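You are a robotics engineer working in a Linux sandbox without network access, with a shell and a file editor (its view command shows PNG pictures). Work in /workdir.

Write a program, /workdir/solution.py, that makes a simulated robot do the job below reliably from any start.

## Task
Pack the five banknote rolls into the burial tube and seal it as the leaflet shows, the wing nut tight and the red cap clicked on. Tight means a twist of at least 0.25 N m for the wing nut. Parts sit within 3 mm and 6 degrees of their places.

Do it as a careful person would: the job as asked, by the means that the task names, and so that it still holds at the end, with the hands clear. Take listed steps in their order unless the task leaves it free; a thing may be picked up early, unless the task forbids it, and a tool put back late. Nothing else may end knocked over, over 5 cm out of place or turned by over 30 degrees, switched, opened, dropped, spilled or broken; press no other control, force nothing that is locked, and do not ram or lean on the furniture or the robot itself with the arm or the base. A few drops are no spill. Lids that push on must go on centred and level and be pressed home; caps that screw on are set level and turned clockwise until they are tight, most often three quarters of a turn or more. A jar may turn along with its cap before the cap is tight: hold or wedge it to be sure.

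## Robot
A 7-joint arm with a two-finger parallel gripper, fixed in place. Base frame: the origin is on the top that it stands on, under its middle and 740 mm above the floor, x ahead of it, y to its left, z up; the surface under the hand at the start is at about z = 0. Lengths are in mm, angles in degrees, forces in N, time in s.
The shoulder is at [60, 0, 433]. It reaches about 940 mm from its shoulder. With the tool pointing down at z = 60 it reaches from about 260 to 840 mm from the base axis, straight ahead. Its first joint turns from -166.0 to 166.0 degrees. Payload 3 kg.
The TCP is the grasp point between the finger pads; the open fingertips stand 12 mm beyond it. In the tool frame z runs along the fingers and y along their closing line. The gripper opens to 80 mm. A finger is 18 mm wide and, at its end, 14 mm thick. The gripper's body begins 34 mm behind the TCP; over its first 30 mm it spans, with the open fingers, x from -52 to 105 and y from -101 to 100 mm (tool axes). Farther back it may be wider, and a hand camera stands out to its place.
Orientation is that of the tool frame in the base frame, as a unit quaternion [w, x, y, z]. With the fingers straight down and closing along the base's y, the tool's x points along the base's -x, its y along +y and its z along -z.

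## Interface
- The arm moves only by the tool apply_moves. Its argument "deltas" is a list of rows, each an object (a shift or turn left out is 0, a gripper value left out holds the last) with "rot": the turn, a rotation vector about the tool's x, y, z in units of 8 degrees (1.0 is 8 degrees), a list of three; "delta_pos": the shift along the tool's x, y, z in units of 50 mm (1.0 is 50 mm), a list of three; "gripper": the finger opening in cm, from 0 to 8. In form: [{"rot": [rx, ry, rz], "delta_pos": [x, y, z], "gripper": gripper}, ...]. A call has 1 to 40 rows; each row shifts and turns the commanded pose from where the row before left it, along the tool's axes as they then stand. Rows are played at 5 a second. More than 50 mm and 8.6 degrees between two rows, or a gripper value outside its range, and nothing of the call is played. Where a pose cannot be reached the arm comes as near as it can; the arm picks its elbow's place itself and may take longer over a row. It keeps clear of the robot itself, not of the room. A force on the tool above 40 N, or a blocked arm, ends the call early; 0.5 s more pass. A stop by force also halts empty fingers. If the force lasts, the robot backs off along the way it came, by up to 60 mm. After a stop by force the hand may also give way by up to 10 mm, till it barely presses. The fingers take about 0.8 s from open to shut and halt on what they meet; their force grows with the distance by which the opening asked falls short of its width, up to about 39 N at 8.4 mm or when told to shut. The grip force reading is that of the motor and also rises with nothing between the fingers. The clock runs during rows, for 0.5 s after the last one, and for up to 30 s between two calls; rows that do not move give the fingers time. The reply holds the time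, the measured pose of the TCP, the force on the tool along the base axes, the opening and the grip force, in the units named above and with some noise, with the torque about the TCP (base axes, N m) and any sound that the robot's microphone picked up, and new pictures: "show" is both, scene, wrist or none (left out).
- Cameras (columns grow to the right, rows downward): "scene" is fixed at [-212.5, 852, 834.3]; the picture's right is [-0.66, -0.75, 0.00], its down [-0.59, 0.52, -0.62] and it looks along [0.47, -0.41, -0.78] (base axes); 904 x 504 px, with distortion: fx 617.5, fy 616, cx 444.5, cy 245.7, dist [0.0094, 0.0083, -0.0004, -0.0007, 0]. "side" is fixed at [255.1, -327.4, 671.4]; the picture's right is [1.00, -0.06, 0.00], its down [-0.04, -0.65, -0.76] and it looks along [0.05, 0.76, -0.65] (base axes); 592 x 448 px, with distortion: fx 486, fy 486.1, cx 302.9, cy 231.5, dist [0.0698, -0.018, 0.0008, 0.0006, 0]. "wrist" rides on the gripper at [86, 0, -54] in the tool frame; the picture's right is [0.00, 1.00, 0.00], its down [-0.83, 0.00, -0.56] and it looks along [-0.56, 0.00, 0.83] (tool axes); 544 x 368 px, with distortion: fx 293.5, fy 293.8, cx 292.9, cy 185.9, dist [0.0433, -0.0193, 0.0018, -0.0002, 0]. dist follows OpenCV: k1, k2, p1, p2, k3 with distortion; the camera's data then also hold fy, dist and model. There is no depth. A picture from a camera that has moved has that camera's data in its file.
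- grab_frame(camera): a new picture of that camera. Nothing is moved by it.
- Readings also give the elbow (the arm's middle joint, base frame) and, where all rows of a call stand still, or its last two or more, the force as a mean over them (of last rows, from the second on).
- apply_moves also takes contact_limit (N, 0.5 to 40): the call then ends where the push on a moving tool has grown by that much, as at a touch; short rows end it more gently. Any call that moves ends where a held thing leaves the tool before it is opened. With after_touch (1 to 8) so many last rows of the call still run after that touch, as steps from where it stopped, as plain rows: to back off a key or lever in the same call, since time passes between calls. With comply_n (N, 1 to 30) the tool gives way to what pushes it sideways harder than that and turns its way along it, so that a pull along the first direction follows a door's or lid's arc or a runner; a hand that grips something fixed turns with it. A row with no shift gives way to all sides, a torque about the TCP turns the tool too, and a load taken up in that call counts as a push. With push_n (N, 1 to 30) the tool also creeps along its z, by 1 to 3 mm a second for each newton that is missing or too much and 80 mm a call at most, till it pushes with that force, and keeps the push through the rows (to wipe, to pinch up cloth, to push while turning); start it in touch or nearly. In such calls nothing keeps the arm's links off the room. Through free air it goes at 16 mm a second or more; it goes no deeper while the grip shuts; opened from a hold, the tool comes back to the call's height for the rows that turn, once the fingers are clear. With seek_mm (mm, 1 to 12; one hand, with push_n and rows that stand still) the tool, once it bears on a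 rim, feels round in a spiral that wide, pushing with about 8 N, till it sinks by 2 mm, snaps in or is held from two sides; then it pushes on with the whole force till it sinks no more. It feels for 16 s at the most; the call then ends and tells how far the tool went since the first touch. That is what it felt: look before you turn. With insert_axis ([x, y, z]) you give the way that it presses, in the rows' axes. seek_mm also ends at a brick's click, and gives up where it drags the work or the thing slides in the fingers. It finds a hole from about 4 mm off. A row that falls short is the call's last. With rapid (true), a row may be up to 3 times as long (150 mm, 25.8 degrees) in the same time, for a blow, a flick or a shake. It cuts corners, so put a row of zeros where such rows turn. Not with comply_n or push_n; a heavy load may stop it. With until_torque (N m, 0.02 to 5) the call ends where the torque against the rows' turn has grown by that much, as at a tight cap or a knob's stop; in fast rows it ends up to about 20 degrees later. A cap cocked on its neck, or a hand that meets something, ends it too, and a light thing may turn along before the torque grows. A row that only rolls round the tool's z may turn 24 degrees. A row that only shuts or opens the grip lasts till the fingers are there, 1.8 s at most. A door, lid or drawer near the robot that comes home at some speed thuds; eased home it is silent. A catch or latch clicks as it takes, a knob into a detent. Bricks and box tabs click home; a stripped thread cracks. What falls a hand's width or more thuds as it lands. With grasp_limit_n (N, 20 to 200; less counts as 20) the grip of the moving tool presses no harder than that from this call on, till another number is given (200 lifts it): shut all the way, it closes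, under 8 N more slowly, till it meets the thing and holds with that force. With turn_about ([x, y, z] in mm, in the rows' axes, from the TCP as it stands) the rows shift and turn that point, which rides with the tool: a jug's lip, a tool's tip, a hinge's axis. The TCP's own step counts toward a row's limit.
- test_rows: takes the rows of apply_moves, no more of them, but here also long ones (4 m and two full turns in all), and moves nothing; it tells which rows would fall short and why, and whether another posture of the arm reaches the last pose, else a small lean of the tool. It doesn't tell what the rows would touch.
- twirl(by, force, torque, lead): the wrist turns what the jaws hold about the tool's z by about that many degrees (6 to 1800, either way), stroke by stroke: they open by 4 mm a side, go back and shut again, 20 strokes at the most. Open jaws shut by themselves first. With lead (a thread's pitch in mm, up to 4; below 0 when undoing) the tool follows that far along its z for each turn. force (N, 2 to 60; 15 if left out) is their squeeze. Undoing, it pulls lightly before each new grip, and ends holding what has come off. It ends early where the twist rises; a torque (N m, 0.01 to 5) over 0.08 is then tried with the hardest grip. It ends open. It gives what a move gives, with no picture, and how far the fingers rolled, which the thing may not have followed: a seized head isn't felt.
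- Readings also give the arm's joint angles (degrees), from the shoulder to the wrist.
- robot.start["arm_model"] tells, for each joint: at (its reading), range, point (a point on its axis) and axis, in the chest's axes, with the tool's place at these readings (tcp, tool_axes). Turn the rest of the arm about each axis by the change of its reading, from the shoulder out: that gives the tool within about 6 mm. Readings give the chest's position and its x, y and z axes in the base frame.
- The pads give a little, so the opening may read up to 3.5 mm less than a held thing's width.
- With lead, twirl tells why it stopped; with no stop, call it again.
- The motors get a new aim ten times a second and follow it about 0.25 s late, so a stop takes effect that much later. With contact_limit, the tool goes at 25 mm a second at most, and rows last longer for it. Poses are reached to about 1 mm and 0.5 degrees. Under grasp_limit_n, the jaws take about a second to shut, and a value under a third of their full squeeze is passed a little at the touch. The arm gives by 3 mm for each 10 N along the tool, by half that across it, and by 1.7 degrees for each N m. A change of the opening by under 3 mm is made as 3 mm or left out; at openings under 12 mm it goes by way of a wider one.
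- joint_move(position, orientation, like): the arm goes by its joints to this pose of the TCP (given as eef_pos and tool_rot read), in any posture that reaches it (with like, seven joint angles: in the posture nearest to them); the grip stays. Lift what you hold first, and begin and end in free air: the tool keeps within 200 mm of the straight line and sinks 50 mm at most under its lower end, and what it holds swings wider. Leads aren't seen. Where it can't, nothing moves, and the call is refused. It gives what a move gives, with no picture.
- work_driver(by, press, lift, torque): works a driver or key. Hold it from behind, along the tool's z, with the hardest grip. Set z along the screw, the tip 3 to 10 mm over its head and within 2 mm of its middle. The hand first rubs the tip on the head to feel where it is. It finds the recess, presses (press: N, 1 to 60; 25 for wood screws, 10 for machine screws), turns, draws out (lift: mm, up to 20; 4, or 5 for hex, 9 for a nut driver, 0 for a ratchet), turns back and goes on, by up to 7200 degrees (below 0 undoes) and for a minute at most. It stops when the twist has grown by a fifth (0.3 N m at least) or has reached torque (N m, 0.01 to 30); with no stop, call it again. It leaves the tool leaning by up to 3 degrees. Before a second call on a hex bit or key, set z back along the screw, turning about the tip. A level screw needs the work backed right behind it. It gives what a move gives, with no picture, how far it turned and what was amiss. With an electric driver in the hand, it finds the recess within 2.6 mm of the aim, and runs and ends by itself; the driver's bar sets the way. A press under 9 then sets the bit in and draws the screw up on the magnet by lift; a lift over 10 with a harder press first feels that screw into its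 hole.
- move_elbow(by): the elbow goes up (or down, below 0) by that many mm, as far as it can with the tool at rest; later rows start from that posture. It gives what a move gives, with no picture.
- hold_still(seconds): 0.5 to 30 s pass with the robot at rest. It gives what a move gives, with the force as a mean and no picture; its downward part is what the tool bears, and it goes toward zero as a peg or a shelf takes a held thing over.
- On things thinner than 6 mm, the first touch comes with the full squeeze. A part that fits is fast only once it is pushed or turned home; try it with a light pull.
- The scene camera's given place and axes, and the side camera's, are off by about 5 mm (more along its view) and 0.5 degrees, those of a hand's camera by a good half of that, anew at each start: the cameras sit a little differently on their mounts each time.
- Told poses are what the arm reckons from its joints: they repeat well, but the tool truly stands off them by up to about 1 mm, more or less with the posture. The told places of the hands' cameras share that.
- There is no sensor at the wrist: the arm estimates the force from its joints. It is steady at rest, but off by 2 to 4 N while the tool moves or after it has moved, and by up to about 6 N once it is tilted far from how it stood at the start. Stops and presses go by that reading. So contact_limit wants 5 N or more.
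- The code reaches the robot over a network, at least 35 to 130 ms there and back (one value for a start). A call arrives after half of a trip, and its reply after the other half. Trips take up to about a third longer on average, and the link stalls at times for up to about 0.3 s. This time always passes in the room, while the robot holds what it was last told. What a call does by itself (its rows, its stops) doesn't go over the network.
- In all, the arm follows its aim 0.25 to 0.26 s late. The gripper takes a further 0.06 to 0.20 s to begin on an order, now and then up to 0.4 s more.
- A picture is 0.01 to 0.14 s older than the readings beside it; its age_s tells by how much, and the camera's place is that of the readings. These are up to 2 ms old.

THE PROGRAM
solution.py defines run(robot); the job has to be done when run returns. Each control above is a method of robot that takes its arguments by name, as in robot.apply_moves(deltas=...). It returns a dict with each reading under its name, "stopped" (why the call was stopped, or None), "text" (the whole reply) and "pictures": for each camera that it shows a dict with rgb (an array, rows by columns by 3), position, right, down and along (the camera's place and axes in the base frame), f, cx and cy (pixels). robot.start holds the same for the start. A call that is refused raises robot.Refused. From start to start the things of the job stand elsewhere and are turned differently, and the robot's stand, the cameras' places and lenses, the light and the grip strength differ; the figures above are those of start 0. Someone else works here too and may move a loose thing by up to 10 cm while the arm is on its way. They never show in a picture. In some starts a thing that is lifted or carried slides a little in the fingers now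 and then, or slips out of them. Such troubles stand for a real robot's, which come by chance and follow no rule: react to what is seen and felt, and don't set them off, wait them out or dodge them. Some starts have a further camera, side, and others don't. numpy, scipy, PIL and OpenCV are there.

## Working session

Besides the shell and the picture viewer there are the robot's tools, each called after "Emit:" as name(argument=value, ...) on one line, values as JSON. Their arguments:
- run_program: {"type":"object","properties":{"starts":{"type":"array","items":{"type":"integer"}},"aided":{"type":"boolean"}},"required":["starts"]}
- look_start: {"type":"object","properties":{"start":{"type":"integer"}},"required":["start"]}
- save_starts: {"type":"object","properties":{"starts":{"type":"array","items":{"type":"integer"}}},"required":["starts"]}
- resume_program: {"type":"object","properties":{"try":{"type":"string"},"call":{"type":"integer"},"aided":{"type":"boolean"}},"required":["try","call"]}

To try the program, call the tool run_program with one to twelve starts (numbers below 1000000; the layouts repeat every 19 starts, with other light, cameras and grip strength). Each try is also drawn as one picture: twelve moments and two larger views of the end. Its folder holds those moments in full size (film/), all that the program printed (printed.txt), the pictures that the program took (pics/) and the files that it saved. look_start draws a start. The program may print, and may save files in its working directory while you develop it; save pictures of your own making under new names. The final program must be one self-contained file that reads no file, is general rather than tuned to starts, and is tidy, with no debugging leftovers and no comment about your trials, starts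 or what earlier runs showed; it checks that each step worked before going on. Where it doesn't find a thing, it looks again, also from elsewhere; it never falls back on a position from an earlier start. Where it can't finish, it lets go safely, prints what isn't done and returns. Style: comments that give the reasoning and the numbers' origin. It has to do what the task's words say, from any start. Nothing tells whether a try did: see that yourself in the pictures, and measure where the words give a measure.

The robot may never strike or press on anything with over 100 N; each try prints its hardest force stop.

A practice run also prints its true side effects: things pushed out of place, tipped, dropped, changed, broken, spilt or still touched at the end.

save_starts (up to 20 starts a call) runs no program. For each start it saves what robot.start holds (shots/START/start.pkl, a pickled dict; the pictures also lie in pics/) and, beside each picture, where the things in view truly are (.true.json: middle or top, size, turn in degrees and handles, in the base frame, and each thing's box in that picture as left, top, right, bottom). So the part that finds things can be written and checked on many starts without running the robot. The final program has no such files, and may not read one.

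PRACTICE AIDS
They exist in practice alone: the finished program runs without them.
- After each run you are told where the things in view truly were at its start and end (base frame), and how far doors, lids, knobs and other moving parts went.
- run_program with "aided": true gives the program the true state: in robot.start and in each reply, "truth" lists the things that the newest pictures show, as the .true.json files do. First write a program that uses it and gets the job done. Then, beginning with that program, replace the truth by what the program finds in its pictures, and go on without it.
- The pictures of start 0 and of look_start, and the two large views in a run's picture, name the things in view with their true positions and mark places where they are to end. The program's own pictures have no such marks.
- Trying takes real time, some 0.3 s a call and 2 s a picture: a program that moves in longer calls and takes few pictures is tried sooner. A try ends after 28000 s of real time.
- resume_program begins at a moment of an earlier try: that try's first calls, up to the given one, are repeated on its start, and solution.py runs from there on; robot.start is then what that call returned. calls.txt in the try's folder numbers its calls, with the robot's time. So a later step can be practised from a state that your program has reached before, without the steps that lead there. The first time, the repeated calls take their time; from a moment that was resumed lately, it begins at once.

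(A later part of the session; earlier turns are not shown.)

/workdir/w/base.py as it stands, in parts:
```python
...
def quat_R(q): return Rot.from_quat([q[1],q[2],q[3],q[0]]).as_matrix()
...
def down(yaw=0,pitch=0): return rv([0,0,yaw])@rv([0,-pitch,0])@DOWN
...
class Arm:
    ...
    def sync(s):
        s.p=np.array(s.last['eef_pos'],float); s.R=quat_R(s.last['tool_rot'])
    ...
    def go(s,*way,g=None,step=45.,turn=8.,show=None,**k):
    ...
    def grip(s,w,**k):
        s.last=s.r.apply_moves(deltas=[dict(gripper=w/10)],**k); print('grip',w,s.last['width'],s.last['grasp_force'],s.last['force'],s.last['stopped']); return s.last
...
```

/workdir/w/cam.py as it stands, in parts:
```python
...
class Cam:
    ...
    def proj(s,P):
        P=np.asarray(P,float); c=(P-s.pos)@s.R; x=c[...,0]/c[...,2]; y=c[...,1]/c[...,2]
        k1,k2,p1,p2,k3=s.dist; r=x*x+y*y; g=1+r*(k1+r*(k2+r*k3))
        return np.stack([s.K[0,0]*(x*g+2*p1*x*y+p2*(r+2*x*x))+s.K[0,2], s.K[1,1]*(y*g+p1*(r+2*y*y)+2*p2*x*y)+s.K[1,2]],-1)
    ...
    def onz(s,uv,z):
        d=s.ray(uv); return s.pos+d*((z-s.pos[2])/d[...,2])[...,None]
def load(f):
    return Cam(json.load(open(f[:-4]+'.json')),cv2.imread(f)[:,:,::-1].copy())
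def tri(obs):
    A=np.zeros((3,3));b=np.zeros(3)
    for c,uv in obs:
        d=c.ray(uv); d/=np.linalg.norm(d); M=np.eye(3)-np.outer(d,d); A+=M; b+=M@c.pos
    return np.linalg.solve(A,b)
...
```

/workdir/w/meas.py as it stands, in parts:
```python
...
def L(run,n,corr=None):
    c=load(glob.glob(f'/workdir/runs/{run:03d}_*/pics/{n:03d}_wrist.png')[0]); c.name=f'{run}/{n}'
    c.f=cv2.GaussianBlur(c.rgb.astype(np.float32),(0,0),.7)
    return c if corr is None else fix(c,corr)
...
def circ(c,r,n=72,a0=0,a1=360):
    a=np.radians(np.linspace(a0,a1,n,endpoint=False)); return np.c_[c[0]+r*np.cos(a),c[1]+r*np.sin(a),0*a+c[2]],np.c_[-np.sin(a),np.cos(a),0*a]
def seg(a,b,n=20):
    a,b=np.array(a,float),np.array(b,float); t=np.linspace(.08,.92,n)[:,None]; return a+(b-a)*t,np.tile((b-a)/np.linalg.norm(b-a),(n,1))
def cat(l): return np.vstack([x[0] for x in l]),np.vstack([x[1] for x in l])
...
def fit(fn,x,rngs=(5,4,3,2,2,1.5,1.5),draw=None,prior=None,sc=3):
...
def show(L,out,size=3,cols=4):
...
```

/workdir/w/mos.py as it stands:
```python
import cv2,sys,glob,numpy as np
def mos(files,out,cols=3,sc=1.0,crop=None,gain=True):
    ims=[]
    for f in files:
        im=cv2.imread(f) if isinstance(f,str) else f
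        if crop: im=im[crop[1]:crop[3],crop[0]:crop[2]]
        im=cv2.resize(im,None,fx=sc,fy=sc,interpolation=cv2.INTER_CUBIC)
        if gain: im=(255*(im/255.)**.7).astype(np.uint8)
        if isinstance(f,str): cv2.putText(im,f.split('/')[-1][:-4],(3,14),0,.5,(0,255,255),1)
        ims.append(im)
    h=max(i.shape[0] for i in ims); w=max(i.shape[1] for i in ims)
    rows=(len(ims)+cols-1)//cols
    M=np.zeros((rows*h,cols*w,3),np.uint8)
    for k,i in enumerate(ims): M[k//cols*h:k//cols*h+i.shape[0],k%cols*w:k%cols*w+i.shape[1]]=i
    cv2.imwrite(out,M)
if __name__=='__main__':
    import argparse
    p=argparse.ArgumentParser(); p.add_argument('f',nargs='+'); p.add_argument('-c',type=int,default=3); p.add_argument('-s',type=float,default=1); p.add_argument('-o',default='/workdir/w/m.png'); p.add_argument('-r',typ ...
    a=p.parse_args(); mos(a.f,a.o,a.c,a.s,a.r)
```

View /workdir/w/m.png

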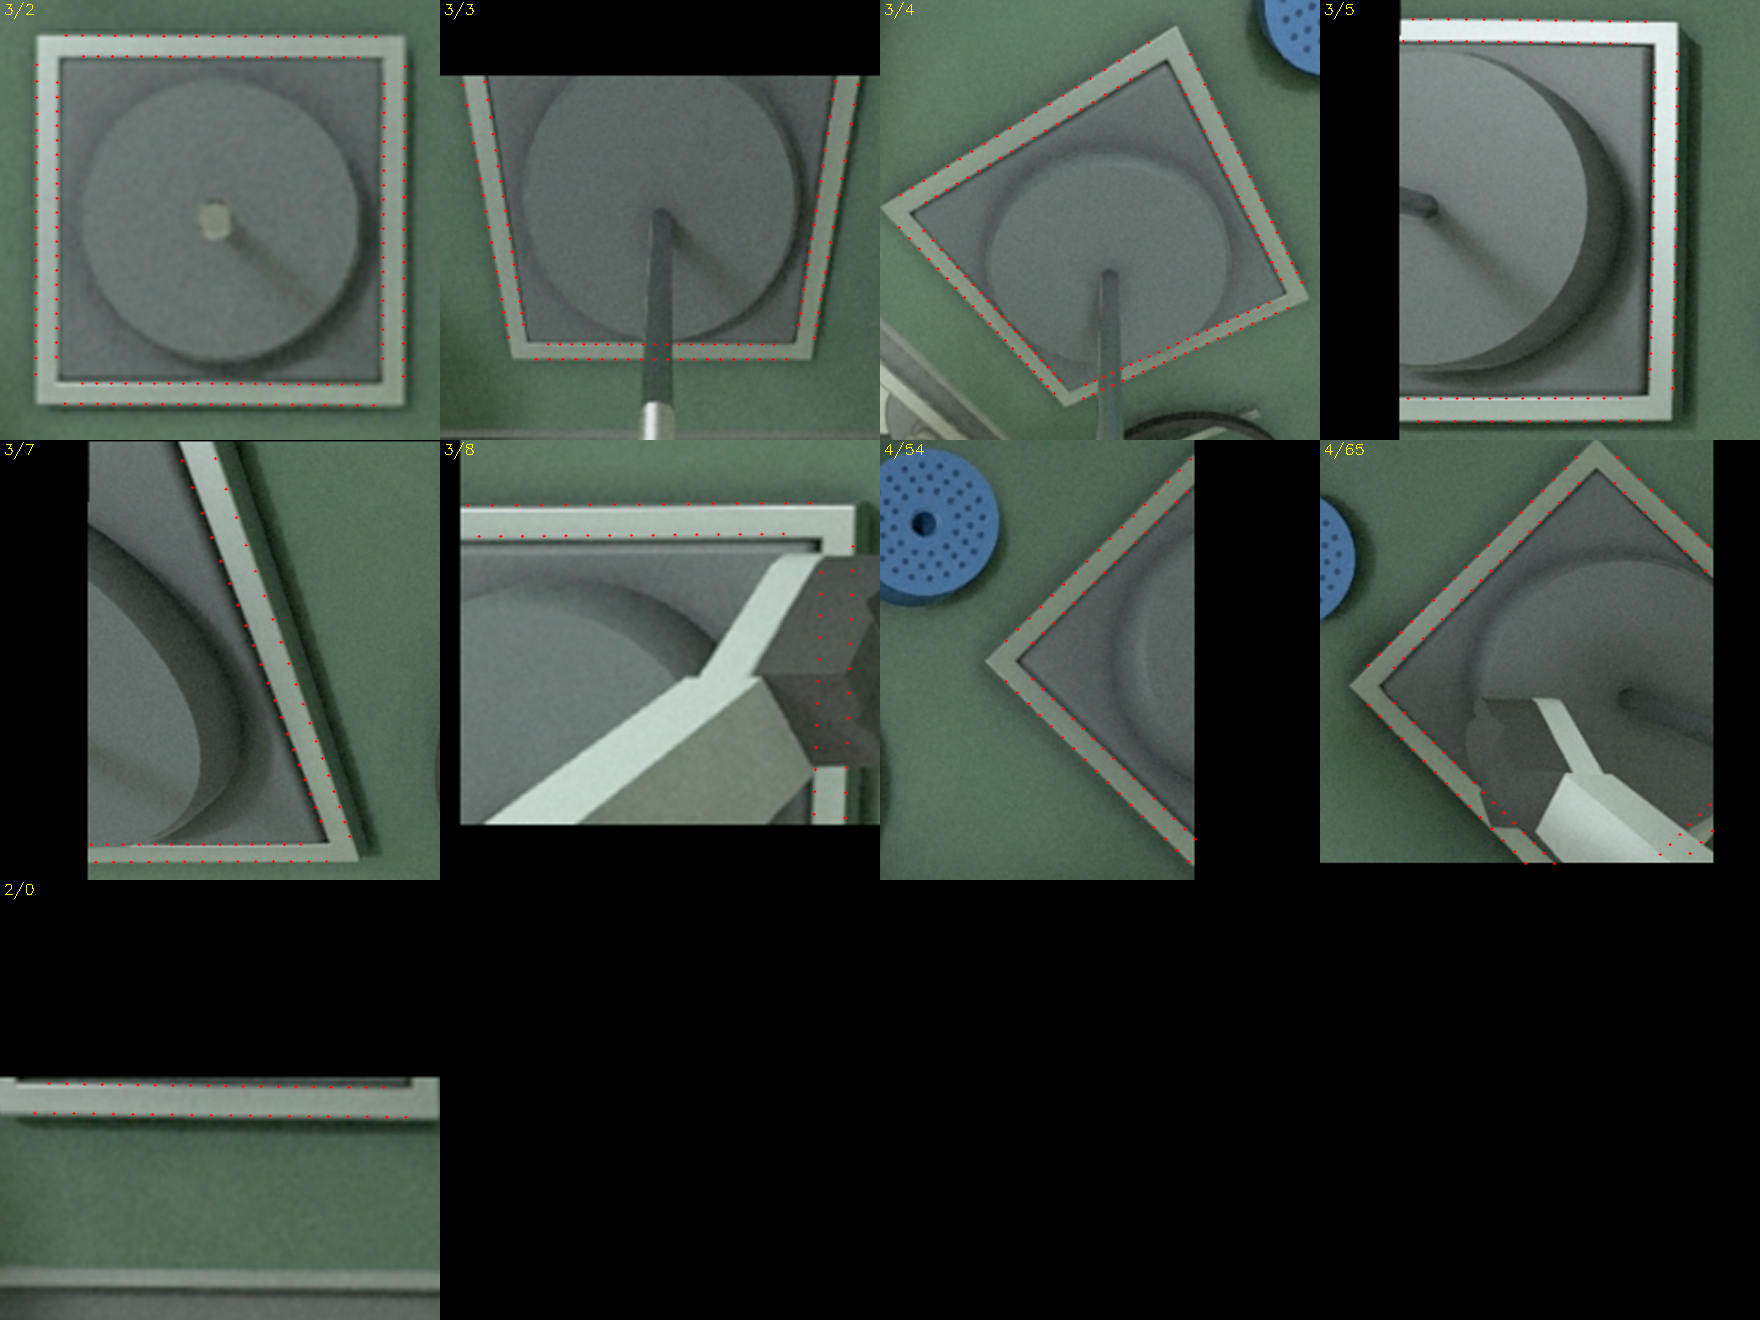

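```bash
cd /workdir; ls w runs; python3 - <<'E'
exec(open('/workdir/w/meas.py').read())
C=np.array([2.3,-0.56,0.63,-0.24,-0.05,-0.4])
def V(*l): return [L(a,b,C) for a,b in l]
def circles(name,views,xy,cs,draw=None,rngs=(5,4,3,2,2,1.5,1.5),pz=10):
    print(name)
    def fn(x): return [(c,)+cat([circ([x[0],x[1],x[2+2*i]],x[3+2*i],60) for i in range(len(cs))]) for c in views]
    return fn,fit(fn,list(xy)+[v for c in cs for v in c],rngs=rngs,prior=[10,10]+[pz,10]*len(cs))
out=[]
fn,x=circles('ring',V((3,2),(3,3),(3,5),(3,7),(3,4)),(388.5,160),[(20,58),(20,52)],rngs=(3,2,2,1.5)); out+=fn(x)[1:4]
fn,x=circles('spigot',V((3,2),(3,3),(3,5),(3,7),(3,4),(4,65)),(348.6,0),[(28,48)]); out+=fn(x)[1:4]
fn,x=circles('puck',V((3,2),(3,4),(4,54),(4,65)),(226,-51),[(22,27),(22,5.5)],rngs=(3,2,2,1.5)); out+=fn(x)[2:4]
fn,x=circles('lid',V((3,2),(4,54),(4,58)),(240.5,-175),[(24,58),(40,20),(40,4.3)],rngs=(4,3,2,2,1.5)); out+=fn(x)[1:]
fn,x=circles('pipe',V((3,2),(3,3),(3,4),(4,62)),(375,-185),[(118,55),(118,52)],rngs=(3,2,2,1.5)); out+=fn(x)[1::2]
show(out,'/workdir/w/m.png')
out=[]
vs=V((3,2),(3,4),(3,8),(4,69),(3,5))
def fn(x):
    l=[circ([x[0],x[1],x[2]],x[3]),circ([x[0],x[1],x[4]],x[5],24),circ([x[0],x[1],x[4]],x[6],16)]
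    for k in range(5):
        a=np.radians(72*k+x[7]); c=[x[0]+x[8]*np.cos(a),x[1]+x[8]*np.sin(a),x[9]]; l+=[circ(c,x[10],30),circ(c,x[11],30)]
    return [(c,)+cat(l) for c in vs]
print('carrier'); x=fit(fn,[240.5,170,11,49,56,8,4.3,0,34,29,15.3,13.2],rngs=(2.5,2,2,2,1.5,1.5)); out+=fn(x)[1:4]
fn,x=circles('washer',V((4,25),(4,37),(4,33)),(436,-315),[(17,15),(17,5.4)],rngs=(6,4,3,2,2,1.5)); out+=fn(x)[:2]
fn,x=circles('holder',V((3,2),(3,8),(4,69),(4,74)),(208.5,295),[(16,16.5),(16,12.7)],rngs=(3,2,2,1.5)); out+=fn(x)[1:3]
fn,x=circles('roll',V((4,74),(4,77)),(318,295),[(73,12),(73,1.5)],rngs=(6,4,3,2,2,1.5)); out+=fn(x)[1:]
show(out,'/workdir/w/m2.png')
E
```

```text
runs:
002_start4
003_start4
004_start4

w:
base.py
cam.py
e1.py
e2.py
e3.py
kin.py
l0.png
l1.png
l2.png
l3.png
m.png
m2.png
meas.py
mos.py
sc0.png
sc12.png
sc16.png
sc4.png
sc8.png
tr.py
ring
x [387.96 160.07  20.21  57.94  19.34  52.31] med 0.36 553 
 sd [0.02 0.02 0.05 0.02 0.06 0.02]
spigot
x [348.8    0.06  31.65  49.26] med 0.28 223 
 sd [0.03 0.03 0.06 0.02]
puck
x [226.65 -51.76  21.59  27.06  20.45   4.51] med 0.2 459 
 sd [0.02 0.02 0.07 0.02 0.07 0.02]
lid
x [ 240.47 -175.79   24.23   57.29   38.22   20.84   38.39    4.23] med 0.36 534 
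 sd [0.02 0.03 0.06 0.03 0.06 0.03 0.05 0.02]
pipe
x [ 375.96 -185.78  117.11   55.4   116.54   52.16] med 0.25 323 
 sd [0.02 0.03 0.06 0.02 0.05 0.02]
carrier
x [240.61 169.92  11.86  50.52  56.08   8.09   4.31   0.1   35.08  29.5   15.16  12.62] med 0.37 1581 
 sd [0.01 0.02 0.05 0.02 0.04 0.03 0.03 0.02 0.01 0.03 0.01 0.01]
washer
x [ 436.85 -315.76   17.03   15.04   15.99    4.35] med 0.17 308 
 sd [0.01 0.01 0.03 0.01 0.04 0.01]
holder
x [208.56 294.98  16.2   17.    16.28  12.82] med 0.28 480 
 sd [0.02 0.03 0.05 0.02 0.05 0.02]
roll
x [318.52 295.92  72.85  11.79  74.94   1.57] med 0.14 216 
 sd [0.01 0.01 0.13 0.02 0.1  0.01]
```

View /workdir/w/m2.png

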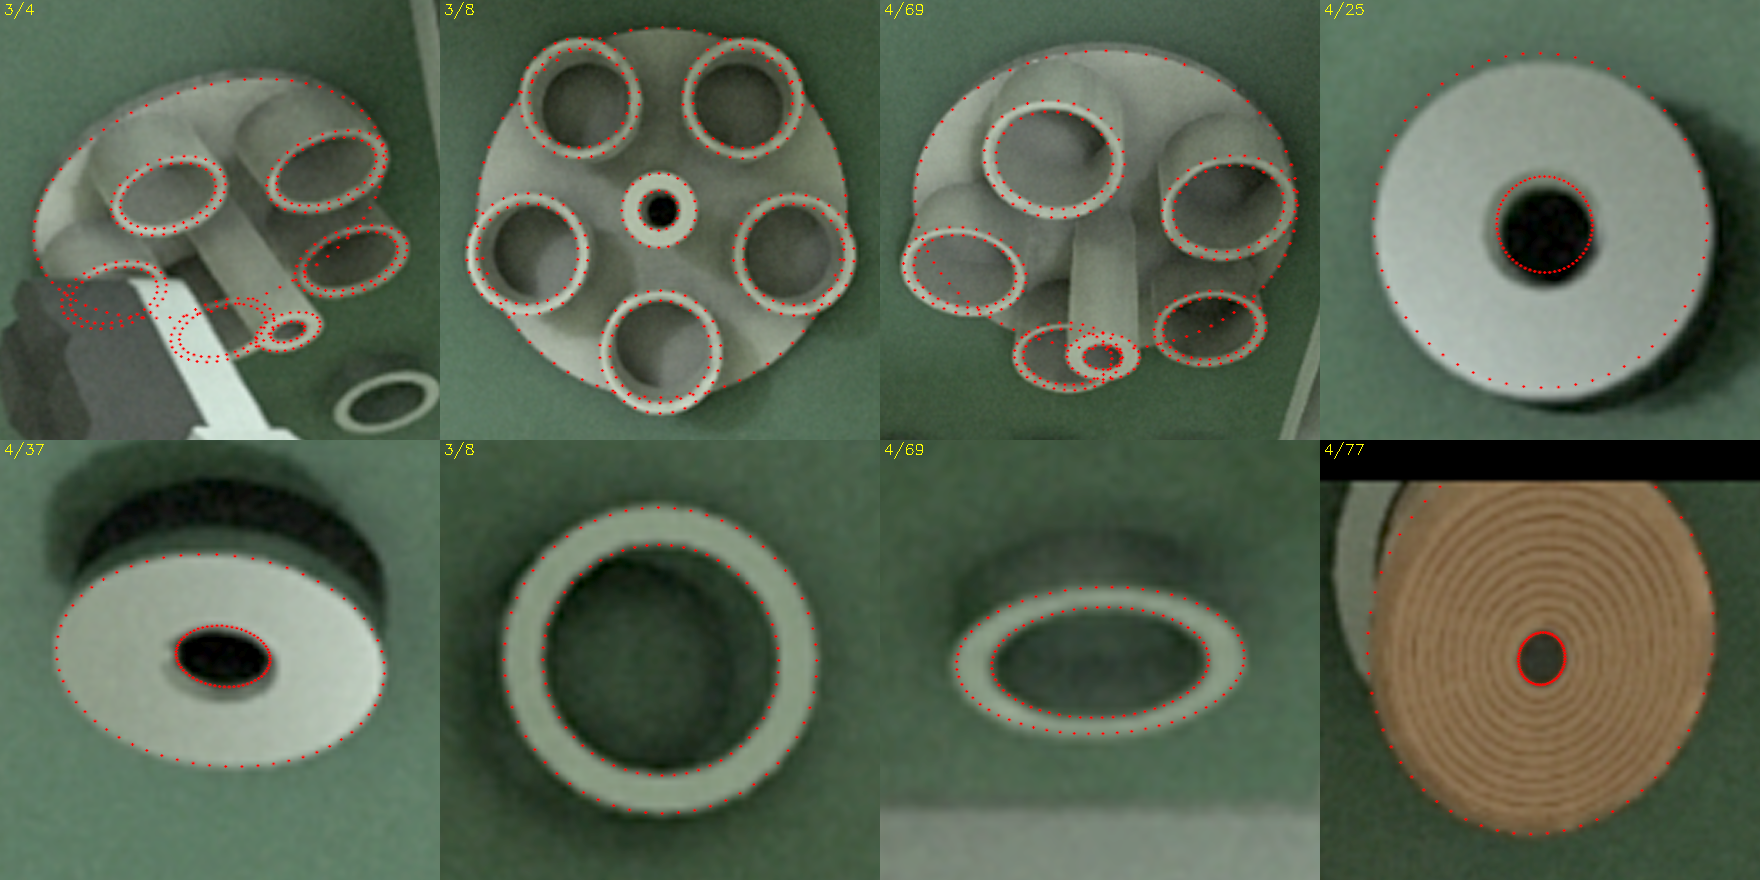

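```bash
cd /workdir; python3 - <<'E'
exec(open('/workdir/w/meas.py').read())
C=np.array([2.3,-0.56,0.63,-0.24,-0.05,-0.4])
def V(*l): return [L(a,b,C) for a,b in l]
a,b=V((4,33),(4,37))
def px(u,o): return (np.array(u,float)-o+.5)/2.5-.5+[180,80]
A=[(892,765),(968,825),(969,855),(948,870),(889,812),(785,740),(718,757),(709,797),(722,815),(783,795)]
B=[(1368,825),(1297,793),(1296,738),(1317,730),(1372,778),(1468,828),(1542,800),(1562,765),(1550,752),(1478,790)]
P=np.array([tri([(a,px(u,(575,525))),(b,px(v,(1150,525)))]) for u,v in zip(A,B)])
ex=(P[:5]-P[5:]).mean(0); ex/=np.linalg.norm(ex); ez=(P[3]+P[8]-P[0]-P[5]); ez-=ex*(ez@ex); ez/=np.linalg.norm(ez); ey=np.cross(ez,ex)
R0=np.c_[ex,ey,ez]; o=(P[0]+P[5])/2; print(R0,o); print((P-o)@R0)
sg=np.sign(ey[2]); o=o-ey*sg*1.8-ez*1
vs=V((4,25),(4,29),(4,33),(4,37))
def fn(x):
    R=Rot.from_rotvec(np.radians(x[3:6])).as_matrix()@R0; t=o+x[:3]
    rb,rt,h,th=x[6:10]; W=x[10:20].reshape(5,2); out=[]
    for k,c in enumerate(vs):
        e=R0.T@(c.pos+vs[k].R[:,0]*0-o); l=[]
        for s in(1,-1):
            for i in range(4): l.append(seg([s*W[i,0],sg*th,W[i,1]],[s*W[i+1,0],sg*th,W[i+1,1]],10))
        a0=20 if sg>0 else 200
        l+=[circ([0,0,0],rb,24,*((a0,a0+140) if e[2]>0 else (0,360))),circ([0,0,h],rt,24,*((a0,a0+140) if e[2]<h else (0,360)))]
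        if e[2]<-30: l.append(circ([0,0,0],x[20],20))
        if e[2]>40: l.append(circ([0,0,h],x[21],20))
        P,T=cat(l); out.append((c,P@R.T+t+np.r_[x[22+2*k:24+2*k],0],T@R.T))
    return out
Q=(P-o)@R0; W=np.c_[np.abs(Q[:5,0]-Q[5:,0])/2,(Q[:5,2]+Q[5:,2])/2]
x=fit(fn,[0]*6+[9.5,8.3,12,1.8]+list(W.ravel())+[4.3,4.3]+[0]*8,rngs=(3,3,2,2,2,1.5,1.5),draw='/workdir/w/m.png',prior=[5]*6+[1]*16+[.5]*8)
print(o+x[:3],Rot.from_rotvec(np.radians(x[3:6])).as_matrix()@R0)
def plane(c,o,u,v,ur,vr,s,grid=5):
    U,V=np.meshgrid(np.arange(ur[0],ur[1],1/s),np.arange(vr[1],vr[0],-1/s))
    uv=c.proj(np.array(o)+U[...,None]*u+V[...,None]*v).astype(np.float32)
    im=cv2.remap(c.rgb,uv[...,0],uv[...,1],cv2.INTER_CUBIC)[:,:,::-1].copy()
    for k in range(-1000,1001,grid):
        x=int((k-ur[0])*s); y=int((vr[1]-k)*s); col=(0,0,255) if k==0 else (0,120,120)
        cv2.line(im,(x,0),(x,9999),col,1); cv2.line(im,(0,y),(9999,y),col,1)
    return im
X,Y,Z=np.eye(3)
c=V((4,42))[0]; d=V((3,3))[0]
ims=[plane(c,[209,-385,7.5],X,Y,(-20,20),(-20,20),12),plane(d,[348.6,0,194],Y,Z,(-20,20),(-50,10),8),plane(V((3,5))[0],[388,160,14],X,Y,(-80,80),(-80,80),3,10),plane(V((3,8))[0],[168,350,8],X,Y,(-20,20),(-20,20),12)]
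mos(ims,'/workdir/w/m2.png',4)
s=load('/workdir/shots/4/pics/000_scene.png'); print('wall',s.onz([[700,400],[704,500],[690,140],[560,133],[416,113],[112,465]],0))
s=load('/workdir/shots/3/pics/000_scene.png'); print('wall',s.onz([[1524-904,614-504],[1650-904,930-504],[1300-904,610-504]],0)-[0,50,0])
s=load('/workdir/shots/2/pics/000_scene.png'); print('wall',s.onz([[515,612-504],[825,997-504],[250,644-504]],0)+[0,50,0])
print('leaflet',tri([(load('/workdir/shots/4/pics/000_scene.png'),(564,371)),(load('/workdir/shots/4/pics/000_side.png'),(452,780-504))]),tri([(load('/workdir/shots/4/pics/000_scene.png'),(720,285)),(load('/workdir/shots/4/pics/000_side.png'),(525,668-504))]))
E
```

```text
[[ 0.09 -0.05  0.99]
 [ 0.96 -0.26 -0.1 ]
 [ 0.26  0.96  0.03]] [ 486.71 -330.89   10.85]
[[  9.51   0.2   -0.04]
 [ 23.5    1.63   7.23]
 [ 24.7   -1.68  15.56]
 [ 21.92   0.01  18.55]
 [ 10.45  -0.55   9.65]
 [ -9.51  -0.2    0.04]
 [-22.3   -1.     7.07]
 [-23.32  -0.48  15.54]
 [-20.05  -0.01  18.3 ]
 [ -8.31   1.28  10.01]]
x [-0.98  0.44  0.31  0.87 -0.27 -0.17  9.56  8.15 12.95  1.64  9.27  1.47 22.58  8.32 24.3  17.8  20.13 20.88  8.84 11.48  4.4   4.09  0.49 -0.72 -0.46  0.28  0.06  0.1  -0.09  0.34] med 0.27 494 
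 sd [0.08 0.08 0.14 0.07 0.15 0.07 0.05 0.04 0.04 0.05 0.27 0.15 0.06 0.07 0.06 0.07 0.06 0.06 0.23 0.2  0.06 0.05 0.08 0.08 0.08 0.1  0.12 0.08 0.12 0.08]
[ 484.83 -329.89    9.4 ] [[ 0.09 -0.06  0.99]
 [ 0.96 -0.27 -0.1 ]
 [ 0.28  0.96  0.03]]
wall [[ 704.45 -196.05    0.  ]
 [ 701.45 -358.24    0.  ]
 [ 718.06  705.84    0.  ]
 [ 354.08  627.86    0.  ]
 [-100.63  612.74    0.  ]
 [ -99.91 -580.22    0.  ]]
wall [[ 706.38  676.05    0.  ]
 [ 699.3  -328.13    0.  ]
 [  40.69  666.92    0.  ]]
wall [[ 677.03  591.65    0.  ]
 [ 678.8  -574.79    0.  ]
 [-108.38  632.6     0.  ]]
leaflet [ 490.82 -211.35    4.76] [ 660.79 -173.09  212.19]
```

View /workdir/w/m.png

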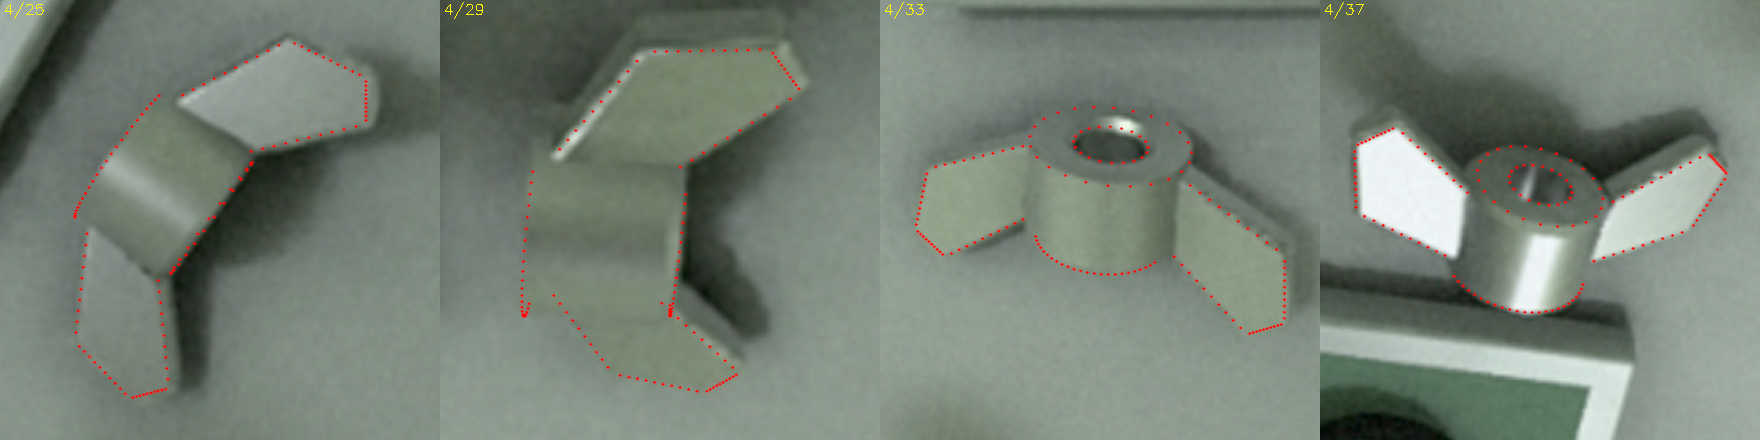

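View /workdir/w/m2.png

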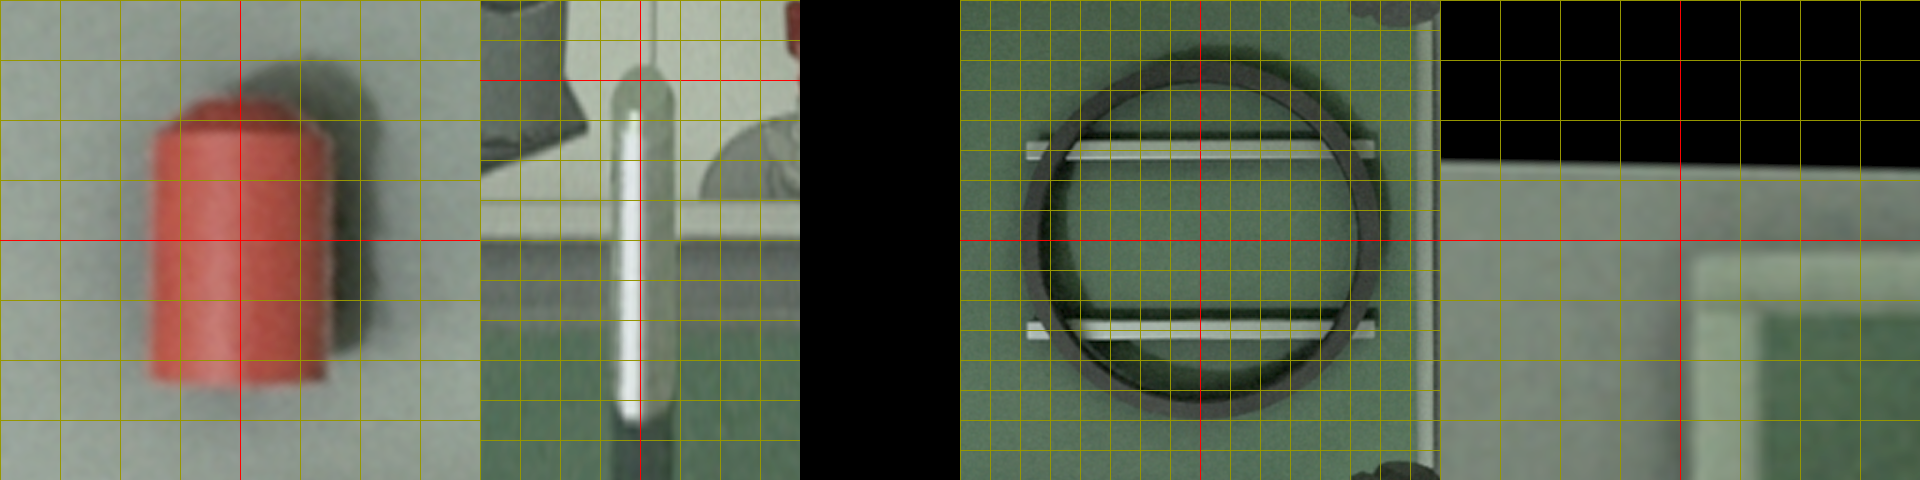

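```bash
cd /workdir; python3 - <<'E'
exec(open('/workdir/w/meas.py').read())
C=np.array([2.3,-0.56,0.63,-0.24,-0.05,-0.4])
def V(*l): return [L(a,b,C) for a,b in l]
vs=V((2,2),(3,3),(3,4),(2,0),(3,5),(3,7),(2,3),(2,7))
def fn(x):
    q=[[x[0],-x[4],x[1]],[x[0],x[4],x[1]],[x[2],x[4],x[3]],[x[2],-x[4],x[3]]]
    return [(c,)+cat([seg(q[i],q[(i+1)%4],40) for i in range(4)]) for c in vs]
x=fit(fn,[488,2,625,264,210],rngs=(12,8,6,5,4,3,2,2),draw='/workdir/w/m.png')
E
```

```text
x [487.75   4.92 635.67 265.97 210.25] med 0.5 498 
 sd [0.04 0.05 0.07 0.03 0.03]
```

View /workdir/w/m.png

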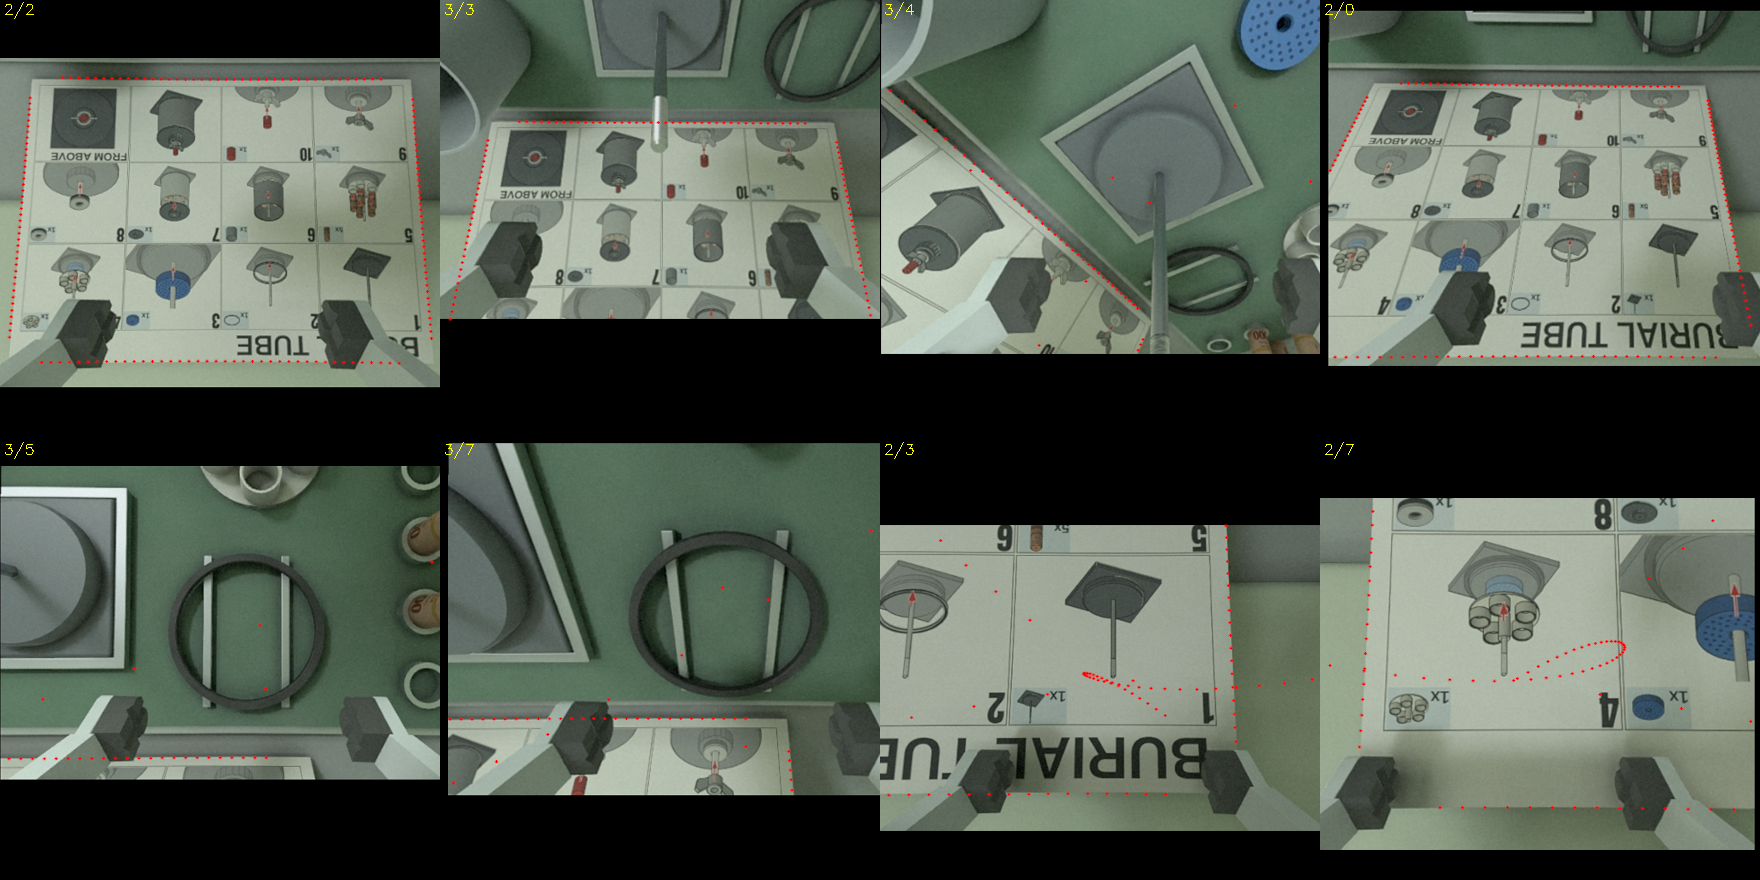

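```bash
cd /workdir; cat > w/e4.py <<'E'
import time
def run(robot):
    a=Arm(robot)
    t0=time.time()
    def still(n=3):
        a.last=robot.apply_moves(deltas=[{}]*n); print('  still err',np.round(np.array(a.last['eef_pos'])-a.p,1),np.round(Rot.from_matrix(quat_R(a.last['tool_rot'])@a.R.T).as_rotvec(degrees=True),2),a.last['force'],a.last['torque'],a.last['clock'])
    a.go(([420,-100,330],down()),([300,-290,300],down()),([300,-290,100],down())); still(); still(); still()
    for d in ([.3,0,0],[.3,0,0],[.3,0,0],[-.3,0,0],[-.3,0,0],[0,.3,0],[0,.3,0],[0,-.3,0],[0,-.3,0],[0,0,-10],[0,0,10]):
        a.go((a.p+d,None))
    a.go(([300,-290,60],down()),step=4); still()
    a.go(([300,-290,100],down()),step=10); still()
    a.grip(0)
    a.go(([300,-290,40],down())); still()
    r=a.go(([300,-290,10],down()),contact_limit=5,step=2); print(r['text']); still(); still()
    a.go((a.p+[0,0,-1],None)); still()
    a.go((a.p+[0,0,-1],None)); still()
    a.go((a.p+[0,0,20],None)); still()
    r=a.go(([300,-290,10],down()),contact_limit=5,step=30); print(r['text']); still()
    a.go((a.p+[0,0,3],None)); still()
    r=robot.apply_moves(deltas=[{}]*5,push_n=8); print(r['text']); a.last=r; a.sync(); still()
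    a.go((a.p+[0,0,80],None)); still()
    for k in (80,40,20,0):
        a.grip(k); robot.grab_frame(camera='wrist')
    print(robot.grab_frame(camera='wrist').keys())
    print(robot.test_rows(deltas=[dict(delta_pos=[4,4,-3])]))
    print('real',time.time()-t0,a.last['clock'])
E
cat w/base.py w/e4.py > solution.py
```

```text
(no output)
```

Emit:
run_program(starts=[4])

```text
start 4: the program ran to its end; ended at 51 s after 49 calls; force stops 1, the hardest at 46 N; side effects: none; picture: runs/005_start4/film.png
truly, at the start (base frame, mm): seal ring middle [388.0, 160.0, 17.0], turned -90.0 degrees; drying puck middle [226.0, -51.0, 15.0], turned 175.0 degrees; roll carrier middle [240.0, 170.0, 32.0], turned -90.0 degrees; orange banknote roll middle [286.0, 392.0, 12.0], turned -8.0 degrees; orange banknote roll middle [373.0, 295.0, 41.0], turned -90.0 degrees; orange banknote roll middle [318.0, 295.0, 41.0], turned -90.0 degrees; orange banknote roll middle [361.0, 349.0, 41.0], turned -147.0 degrees; orange banknote roll middle [377.0, 398.0, 12.0], turned 2.0 degrees; drain pipe middle [375.0, -185.0, 63.0], turned 9.0 degrees; tube lid middle [240.0, -175.0, 24.0], turned -90.0 degrees; sealing washer middle [387.0, -295.0, 13.0], turned -113.0 degrees; wing nut middle [495.0, -330.0, 9.0], turned 85.0 degrees; rod cap middle [209.0, -385.0, 7.0], turned -1.0 degrees; burial tube leaflet middle [583.0, 0.0, 133.0], turned -90.0 degrees; tube foot middle [348.0, 0.0, 101.0], turned -90.0 degrees; green parts board middle [318.0, 0.0, 8.0], turned -90.0 degrees
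truly, at the end (base frame, mm): seal ring middle [388.0, 160.0, 17.0], turned -90.0 degrees; drying puck middle [226.0, -51.0, 15.0], turned 175.0 degrees; roll carrier middle [240.0, 170.0, 32.0], turned -90.0 degrees; orange banknote roll middle [286.0, 392.0, 12.0], turned -8.0 degrees; orange banknote roll middle [373.0, 295.0, 41.0], turned -90.0 degrees; orange banknote roll middle [318.0, 295.0, 41.0], turned -90.0 degrees; orange banknote roll middle [361.0, 349.0, 41.0], turned -147.0 degrees; orange banknote roll middle [377.0, 398.0, 12.0], turned 2.0 degrees; drain pipe middle [375.0, -185.0, 63.0], turned 9.0 degrees; tube lid middle [240.0, -175.0, 24.0], turned -90.0 degrees; sealing washer middle [387.0, -295.0, 13.0], turned -113.0 degrees; wing nut middle [495.0, -330.0, 9.0], turned 85.0 degrees; rod cap middle [209.0, -385.0, 7.0], turned -1.0 degrees; tube foot middle [348.0, 0.0, 101.0], turned -90.0 degrees; green parts board middle [318.0, 0.0, 8.0], turned -90.0 degrees; burial tube leaflet middle [583.0, 0.0, 133.0], turned -90.0 degrees
.0]]
stops so far: 1, the hardest at 46 N
stopped in row 1: the force on the tool passed its limit at 46 N (the readings are from after the stop); the commanded pose is now the measured one
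clock: 38.3
eef_pos: [299.7, -289.8, 20.6]
tool_rot: [0.0, -0.001, 1.0, 0.0]
force: [-1.4, -0.7, 1.4]
torque: [-0.2, -0.06, 0.31]
width: 0.0
grasp_force: 0.1
joint angles: [-51.1, 41.6, 9.5, 144.5, 48.3, -8.4, -92.0]
elbow: [240.9, -201.8, 615.9]
joints allow a turn about the tool's z of: [240.0, -230.0]
chest position: [-0.0, 0.0, 432.9]
chest axes: [[1.0, 0.0, 0.0], [0.0, 1.0, 0.0], [0.0, 0.0, 1.0]]
stops so far: 1, the hardest at 46 N
stopped in row 1: the force on the tool passed its limit at 46 N (the readings are from after the stop); the commanded pose is now the measured one
  still err [ 0.1 -0.1 -0.2] [0. 0. 0.] [-1.1, -0.1, 1.8] [-0.24, -0.12, 0.37] 39.4
go [ 299.7 -289.8   23.6] err [ 0.2  0.2 -0.2] [0. 0. 0.] F [-1.3, -0.7, 0.0] w 0.0 0.1 t 40.2 q [-50.7, 41.0, 9.3, 144.8, 48.3, -8.1, -91.9]
  still err [ 0.2  0.1 -0.3] [0. 0. 0.] [-1.3, -0.7, 0.1] [-0.13, -0.11, 0.22] 41.3
clock: 42.9
eef_pos: [299.8, -289.9, 20.3]
tool_rot: [0.0, -0.001, 1.0, 0.0]
force: [-0.7, 0.5, 7.0]
mean force: [-1.01, 0.3, 6.34]
torque: [-0.13, -0.16, 0.23]
width: 0.0
grasp_force: 0.0
joint angles: [-51.0, 41.6, 9.5, 144.4, 48.1, -8.4, -91.8]
elbow: [240.9, -202.0, 615.1]
joints allow a turn about the tool's z of: [240.0, -230.0]
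chest position: [-0.0, 0.0, 432.9]
chest axes: [[1.0, 0.0, 0.0001], [0.0, 1.0, -0.0001], [-0.0001, 0.0001, 1.0]]
stops so far: 1, the hardest at 46 N
  still err [0. 0. 0.] [0. 0. 0.] [-0.9, 0.5, 7.0] [-0.13, -0.16, 0.24] 44.0
go [ 299.8 -289.9  100.3] err [ 0.6  0.6 -2.3] [ 0.   -0.11  0.11] F [-0.7, -1.0, -0.1] w 0.0 0.0 t 45.0 q [-34.8, 25.1, -5.7, 152.5, 44.9, 3.5, -85.0]
  still err [ 0.6  0.2 -2.3] [0. 0. 0.] [-1.2, -0.5, 0.9] [-0.05, -0.05, 0.19] 46.2
grip 80 79.9 0.2 [-1.2, -0.5, 0.8] None
grip 40 39.9 0.0 [-1.2, -0.5, 0.8] None
grip 20 19.8 0.1 [-1.2, -0.4, 0.8] None
grip 0 0.0 16.3 [-1.2, -0.5, 0.9] None
dict_keys(['stopped', 'text', 'taken', 'pictures'])
{'stopped': None, 'text': 'would fall short: row 1 (row 1: joint 4 at its end (1 is at the shoulder); short by 170.0 mm and 0.0 degrees; no clear posture reaches the last pose from here)', 'would fall short': 'row 1 (row 1: joint 4 at its end (1 is at the shoulder); short by 170.0 mm and 0.0 degrees; no clear posture reaches the last pose from here)', 'pictures': {}}
real 101.09085392951965 51.1
```

```bash
cd /workdir; grep -v -E '^(chest|elbow|joint|width|grasp_f|tool_rot)' runs/005_start4/printed.txt | sed 's/ q \[.*//' | cut -c1-330
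```

```text
go [ 300. -290.  100.] err [-0.7 -0.3 -0.5] [ 0.  0. -0.] F [-0.6, -1.1, 0.5] w 79.9 0.2 t 3.9
  still err [-0.4 -0.2 -0.2] [0.   0.   0.11] [-0.6, -0.7, 0.4] [-0.12, 0.02, 0.28] 5.1
  still err [-0.4 -0.2 -0.3] [0.   0.   0.11] [-0.6, -0.6, 0.4] [-0.13, 0.03, 0.28] 6.2
  still err [-0.4 -0.2 -0.3] [0.   0.   0.11] [-0.7, -0.6, 0.4] [-0.15, 0.04, 0.28] 7.4
go [ 300.3 -290.   100. ] err [-0.7 -0.2 -0.3] [0.   0.   0.11] F [-0.7, -0.7, 0.4] w 79.9 0.1 t 8.1
go [ 300.6 -290.   100. ] err [ 0.3  0.1 -0.1] [0.   0.   0.11] F [-1.0, -0.9, -0.2] w 79.9 0.0 t 8.8
go [ 300.9 -290.   100. ] err [-0.2  0.1 -0.1] [0.   0.   0.11] F [-0.9, -0.9, -0.1] w 79.9 0.1 t 9.6
go [ 300.6 -290.   100. ] err [ 0.2  0.1 -0.1] [0.   0.   0.11] F [-0.9, -0.9, -0.1] w 79.9 0.0 t 10.4
go [ 300.3 -290.   100. ] err [-0.7 -0.2 -0.5] [0.   0.   0.11] F [-0.6, -0.7, 0.2] w 79.9 0.0 t 11.2
go [ 300.3 -289.7  100. ] err [-0.6 -0.5 -0.4] [0.   0.   0.11] F [-0.6, -0.7, 0.2] w 79.9 0.0 t 11.9
go [ 300.3 -289.4  100. ] err [-0.6 -0.8 -0.4] [0.   0.   0.11] F [-0.5, -0.7, 0.2] w 79.9 0.1 t 12.7
go [ 300.3 -289.7  100. ] err [-0.6 -0.5 -0.4] [0.   0.   0.11] F [-0.6, -0.7, 0.1] w 79.9 0.1 t 13.4
go [ 300.3 -290.   100. ] err [-0.6 -0.2 -0.4] [0.   0.   0.11] F [-0.6, -0.7, 0.2] w 79.9 0.0 t 14.2
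go [ 300.3 -290.    90. ] err [-0.2 -0.4 -0.7] [0.   0.   0.11] F [-0.8, -1.6, 0.1] w 79.9 0.1 t 14.9
go [ 300.3 -290.   100. ] err [-0.4 -0.1 -0.4] [0.11 0.   0.11] F [-0.4, -1.1, -0.1] w 79.9 0.2 t 15.6
go [ 300. -290.   60.] err [ 0.3 -0.4 -0.2] [0.   0.   0.11] F [-0.6, -1.6, -0.1] w 79.9 0.1 t 18.4
  still err [ 0.1 -0.3 -0.1] [0.   0.   0.11] [-0.6, -1.6, 0.0] [-0.11, -0.06, 0.27] 19.5
go [ 300. -290.  100.] err [0.1 0.3 0.5] [0.11 0.   0.11] F [-0.5, -1.2, -0.3] w 79.9 0.1 t 20.9
  still err [0.1 0.1 0.2] [0.   0.   0.11] [-0.4, -1.1, -0.2] [0.19, -0.16, 0.2] 22.0
grip 0 0.0 16.4 [-0.5, -1.2, -0.2] None
go [ 300. -290.   40.] err [0.6 0.1 0. ] [0.   0.   0.11] F [-1.1, 0.1, 0.0] w 0.0 17.1 t 24.7
  still err [0.4 0.2 0.3] [0.   0.   0.11] [-1.2, -0.1, 0.1] [-0.09, -0.2, 0.35] 25.9
STOP clock: 28.8
eef_pos: [299.9, -290.0, 20.4]
force: [-0.5, -0.6, -0.6]
torque: [0.01, 0.1, 0.37]
stopped in row 12: the force on the tool changed by as much as was asked; the commanded pose now lies on the row's line, as far along as the tool got
clock: 28.8
eef_pos: [299.9, -290.0, 20.4]
force: [-0.5, -0.6, -0.6]
torque: [0.01, 0.1, 0.37]
stopped in row 12: the force on the tool changed by as much as was asked; the commanded pose now lies on the row's line, as far along as the tool got
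  still err [0.1 0.  0. ] [0. 0. 0.] [-0.7, -0.7, -0.3] [-0.01, 0.09, 0.37] 30.0
  still err [0.1 0.  0. ] [0. 0. 0.] [-0.7, -0.7, -0.4] [0.0, 0.08, 0.37] 31.1
go [ 299.9 -290.    19.4] err [0.1 0.  1. ] [0. 0. 0.] F [-1.0, 0.1, 2.5] w 0.0 17.1 t 31.8
  still err [0.1 0.  1. ] [0. 0. 0.] [-0.9, 0.1, 2.6] [-0.02, 0.08, 0.37] 33.0
go [ 299.9 -290.    18.4] err [0.1 0.  2. ] [0. 0. 0.] F [-1.3, 0.6, 5.4] w 0.0 17.0 t 33.7
  still err [0.1 0.  2. ] [0. 0. 0.] [-1.4, 0.6, 5.6] [-0.02, 0.11, 0.35] 34.9
go [ 299.9 -290.    38.4] err [0.1 0.2 0.5] [ 0.    0.   -0.11] F [0.0, -1.1, -1.1] w 0.0 16.9 t 35.6
  still err [0.  0.1 0.3] [0. 0. 0.] [0.0, -1.1, -1.0] [0.12, -0.07, 0.21] 36.7
STOP clock: 38.3
eef_pos: [299.7, -289.8, 20.6]
force: [-1.4, -0.7, 1.4]
torque: [-0.2, -0.06, 0.31]
stops so far: 1, the hardest at 46 N
stopped in row 1: the force on the tool passed its limit at 46 N (the readings are from after the stop); the commanded pose is now the measured one
clock: 38.3
eef_pos: [299.7, -289.8, 20.6]
force: [-1.4, -0.7, 1.4]
torque: [-0.2, -0.06, 0.31]
stops so far: 1, the hardest at 46 N
stopped in row 1: the force on the tool passed its limit at 46 N (the readings are from after the stop); the commanded pose is now the measured one
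  still err [ 0.1 -0.1 -0.2] [0. 0. 0.] [-1.1, -0.1, 1.8] [-0.24, -0.12, 0.37] 39.4
go [ 299.7 -289.8   23.6] err [ 0.2  0.2 -0.2] [0. 0. 0.] F [-1.3, -0.7, 0.0] w 0.0 0.1 t 40.2
  still err [ 0.2  0.1 -0.3] [0. 0. 0.] [-1.3, -0.7, 0.1] [-0.13, -0.11, 0.22] 41.3
clock: 42.9
eef_pos: [299.8, -289.9, 20.3]
force: [-0.7, 0.5, 7.0]
mean force: [-1.01, 0.3, 6.34]
torque: [-0.13, -0.16, 0.23]
stops so far: 1, the hardest at 46 N
  still err [0. 0. 0.] [0. 0. 0.] [-0.9, 0.5, 7.0] [-0.13, -0.16, 0.24] 44.0
go [ 299.8 -289.9  100.3] err [ 0.6  0.6 -2.3] [ 0.   -0.11  0.11] F [-0.7, -1.0, -0.1] w 0.0 0.0 t 45.0
  still err [ 0.6  0.2 -2.3] [0. 0. 0.] [-1.2, -0.5, 0.9] [-0.05, -0.05, 0.19] 46.2
grip 80 79.9 0.2 [-1.2, -0.5, 0.8] None
grip 40 39.9 0.0 [-1.2, -0.5, 0.8] None
grip 20 19.8 0.1 [-1.2, -0.4, 0.8] None
grip 0 0.0 16.3 [-1.2, -0.5, 0.9] None
dict_keys(['stopped', 'text', 'taken', 'pictures'])
{'stopped': None, 'text': 'would fall short: row 1 (row 1: joint 4 at its end (1 is at the shoulder); short by 170.0 mm and 0.0 degrees; no clear posture reaches the last pose from here)', 'would fall short': 'row 1 (row 1: joint 4 at its end (1 is at the shoulder); short by 170.0 mm and 0.0 degrees; no clear posture reaches the
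real 101.09085392951965 51.1
```

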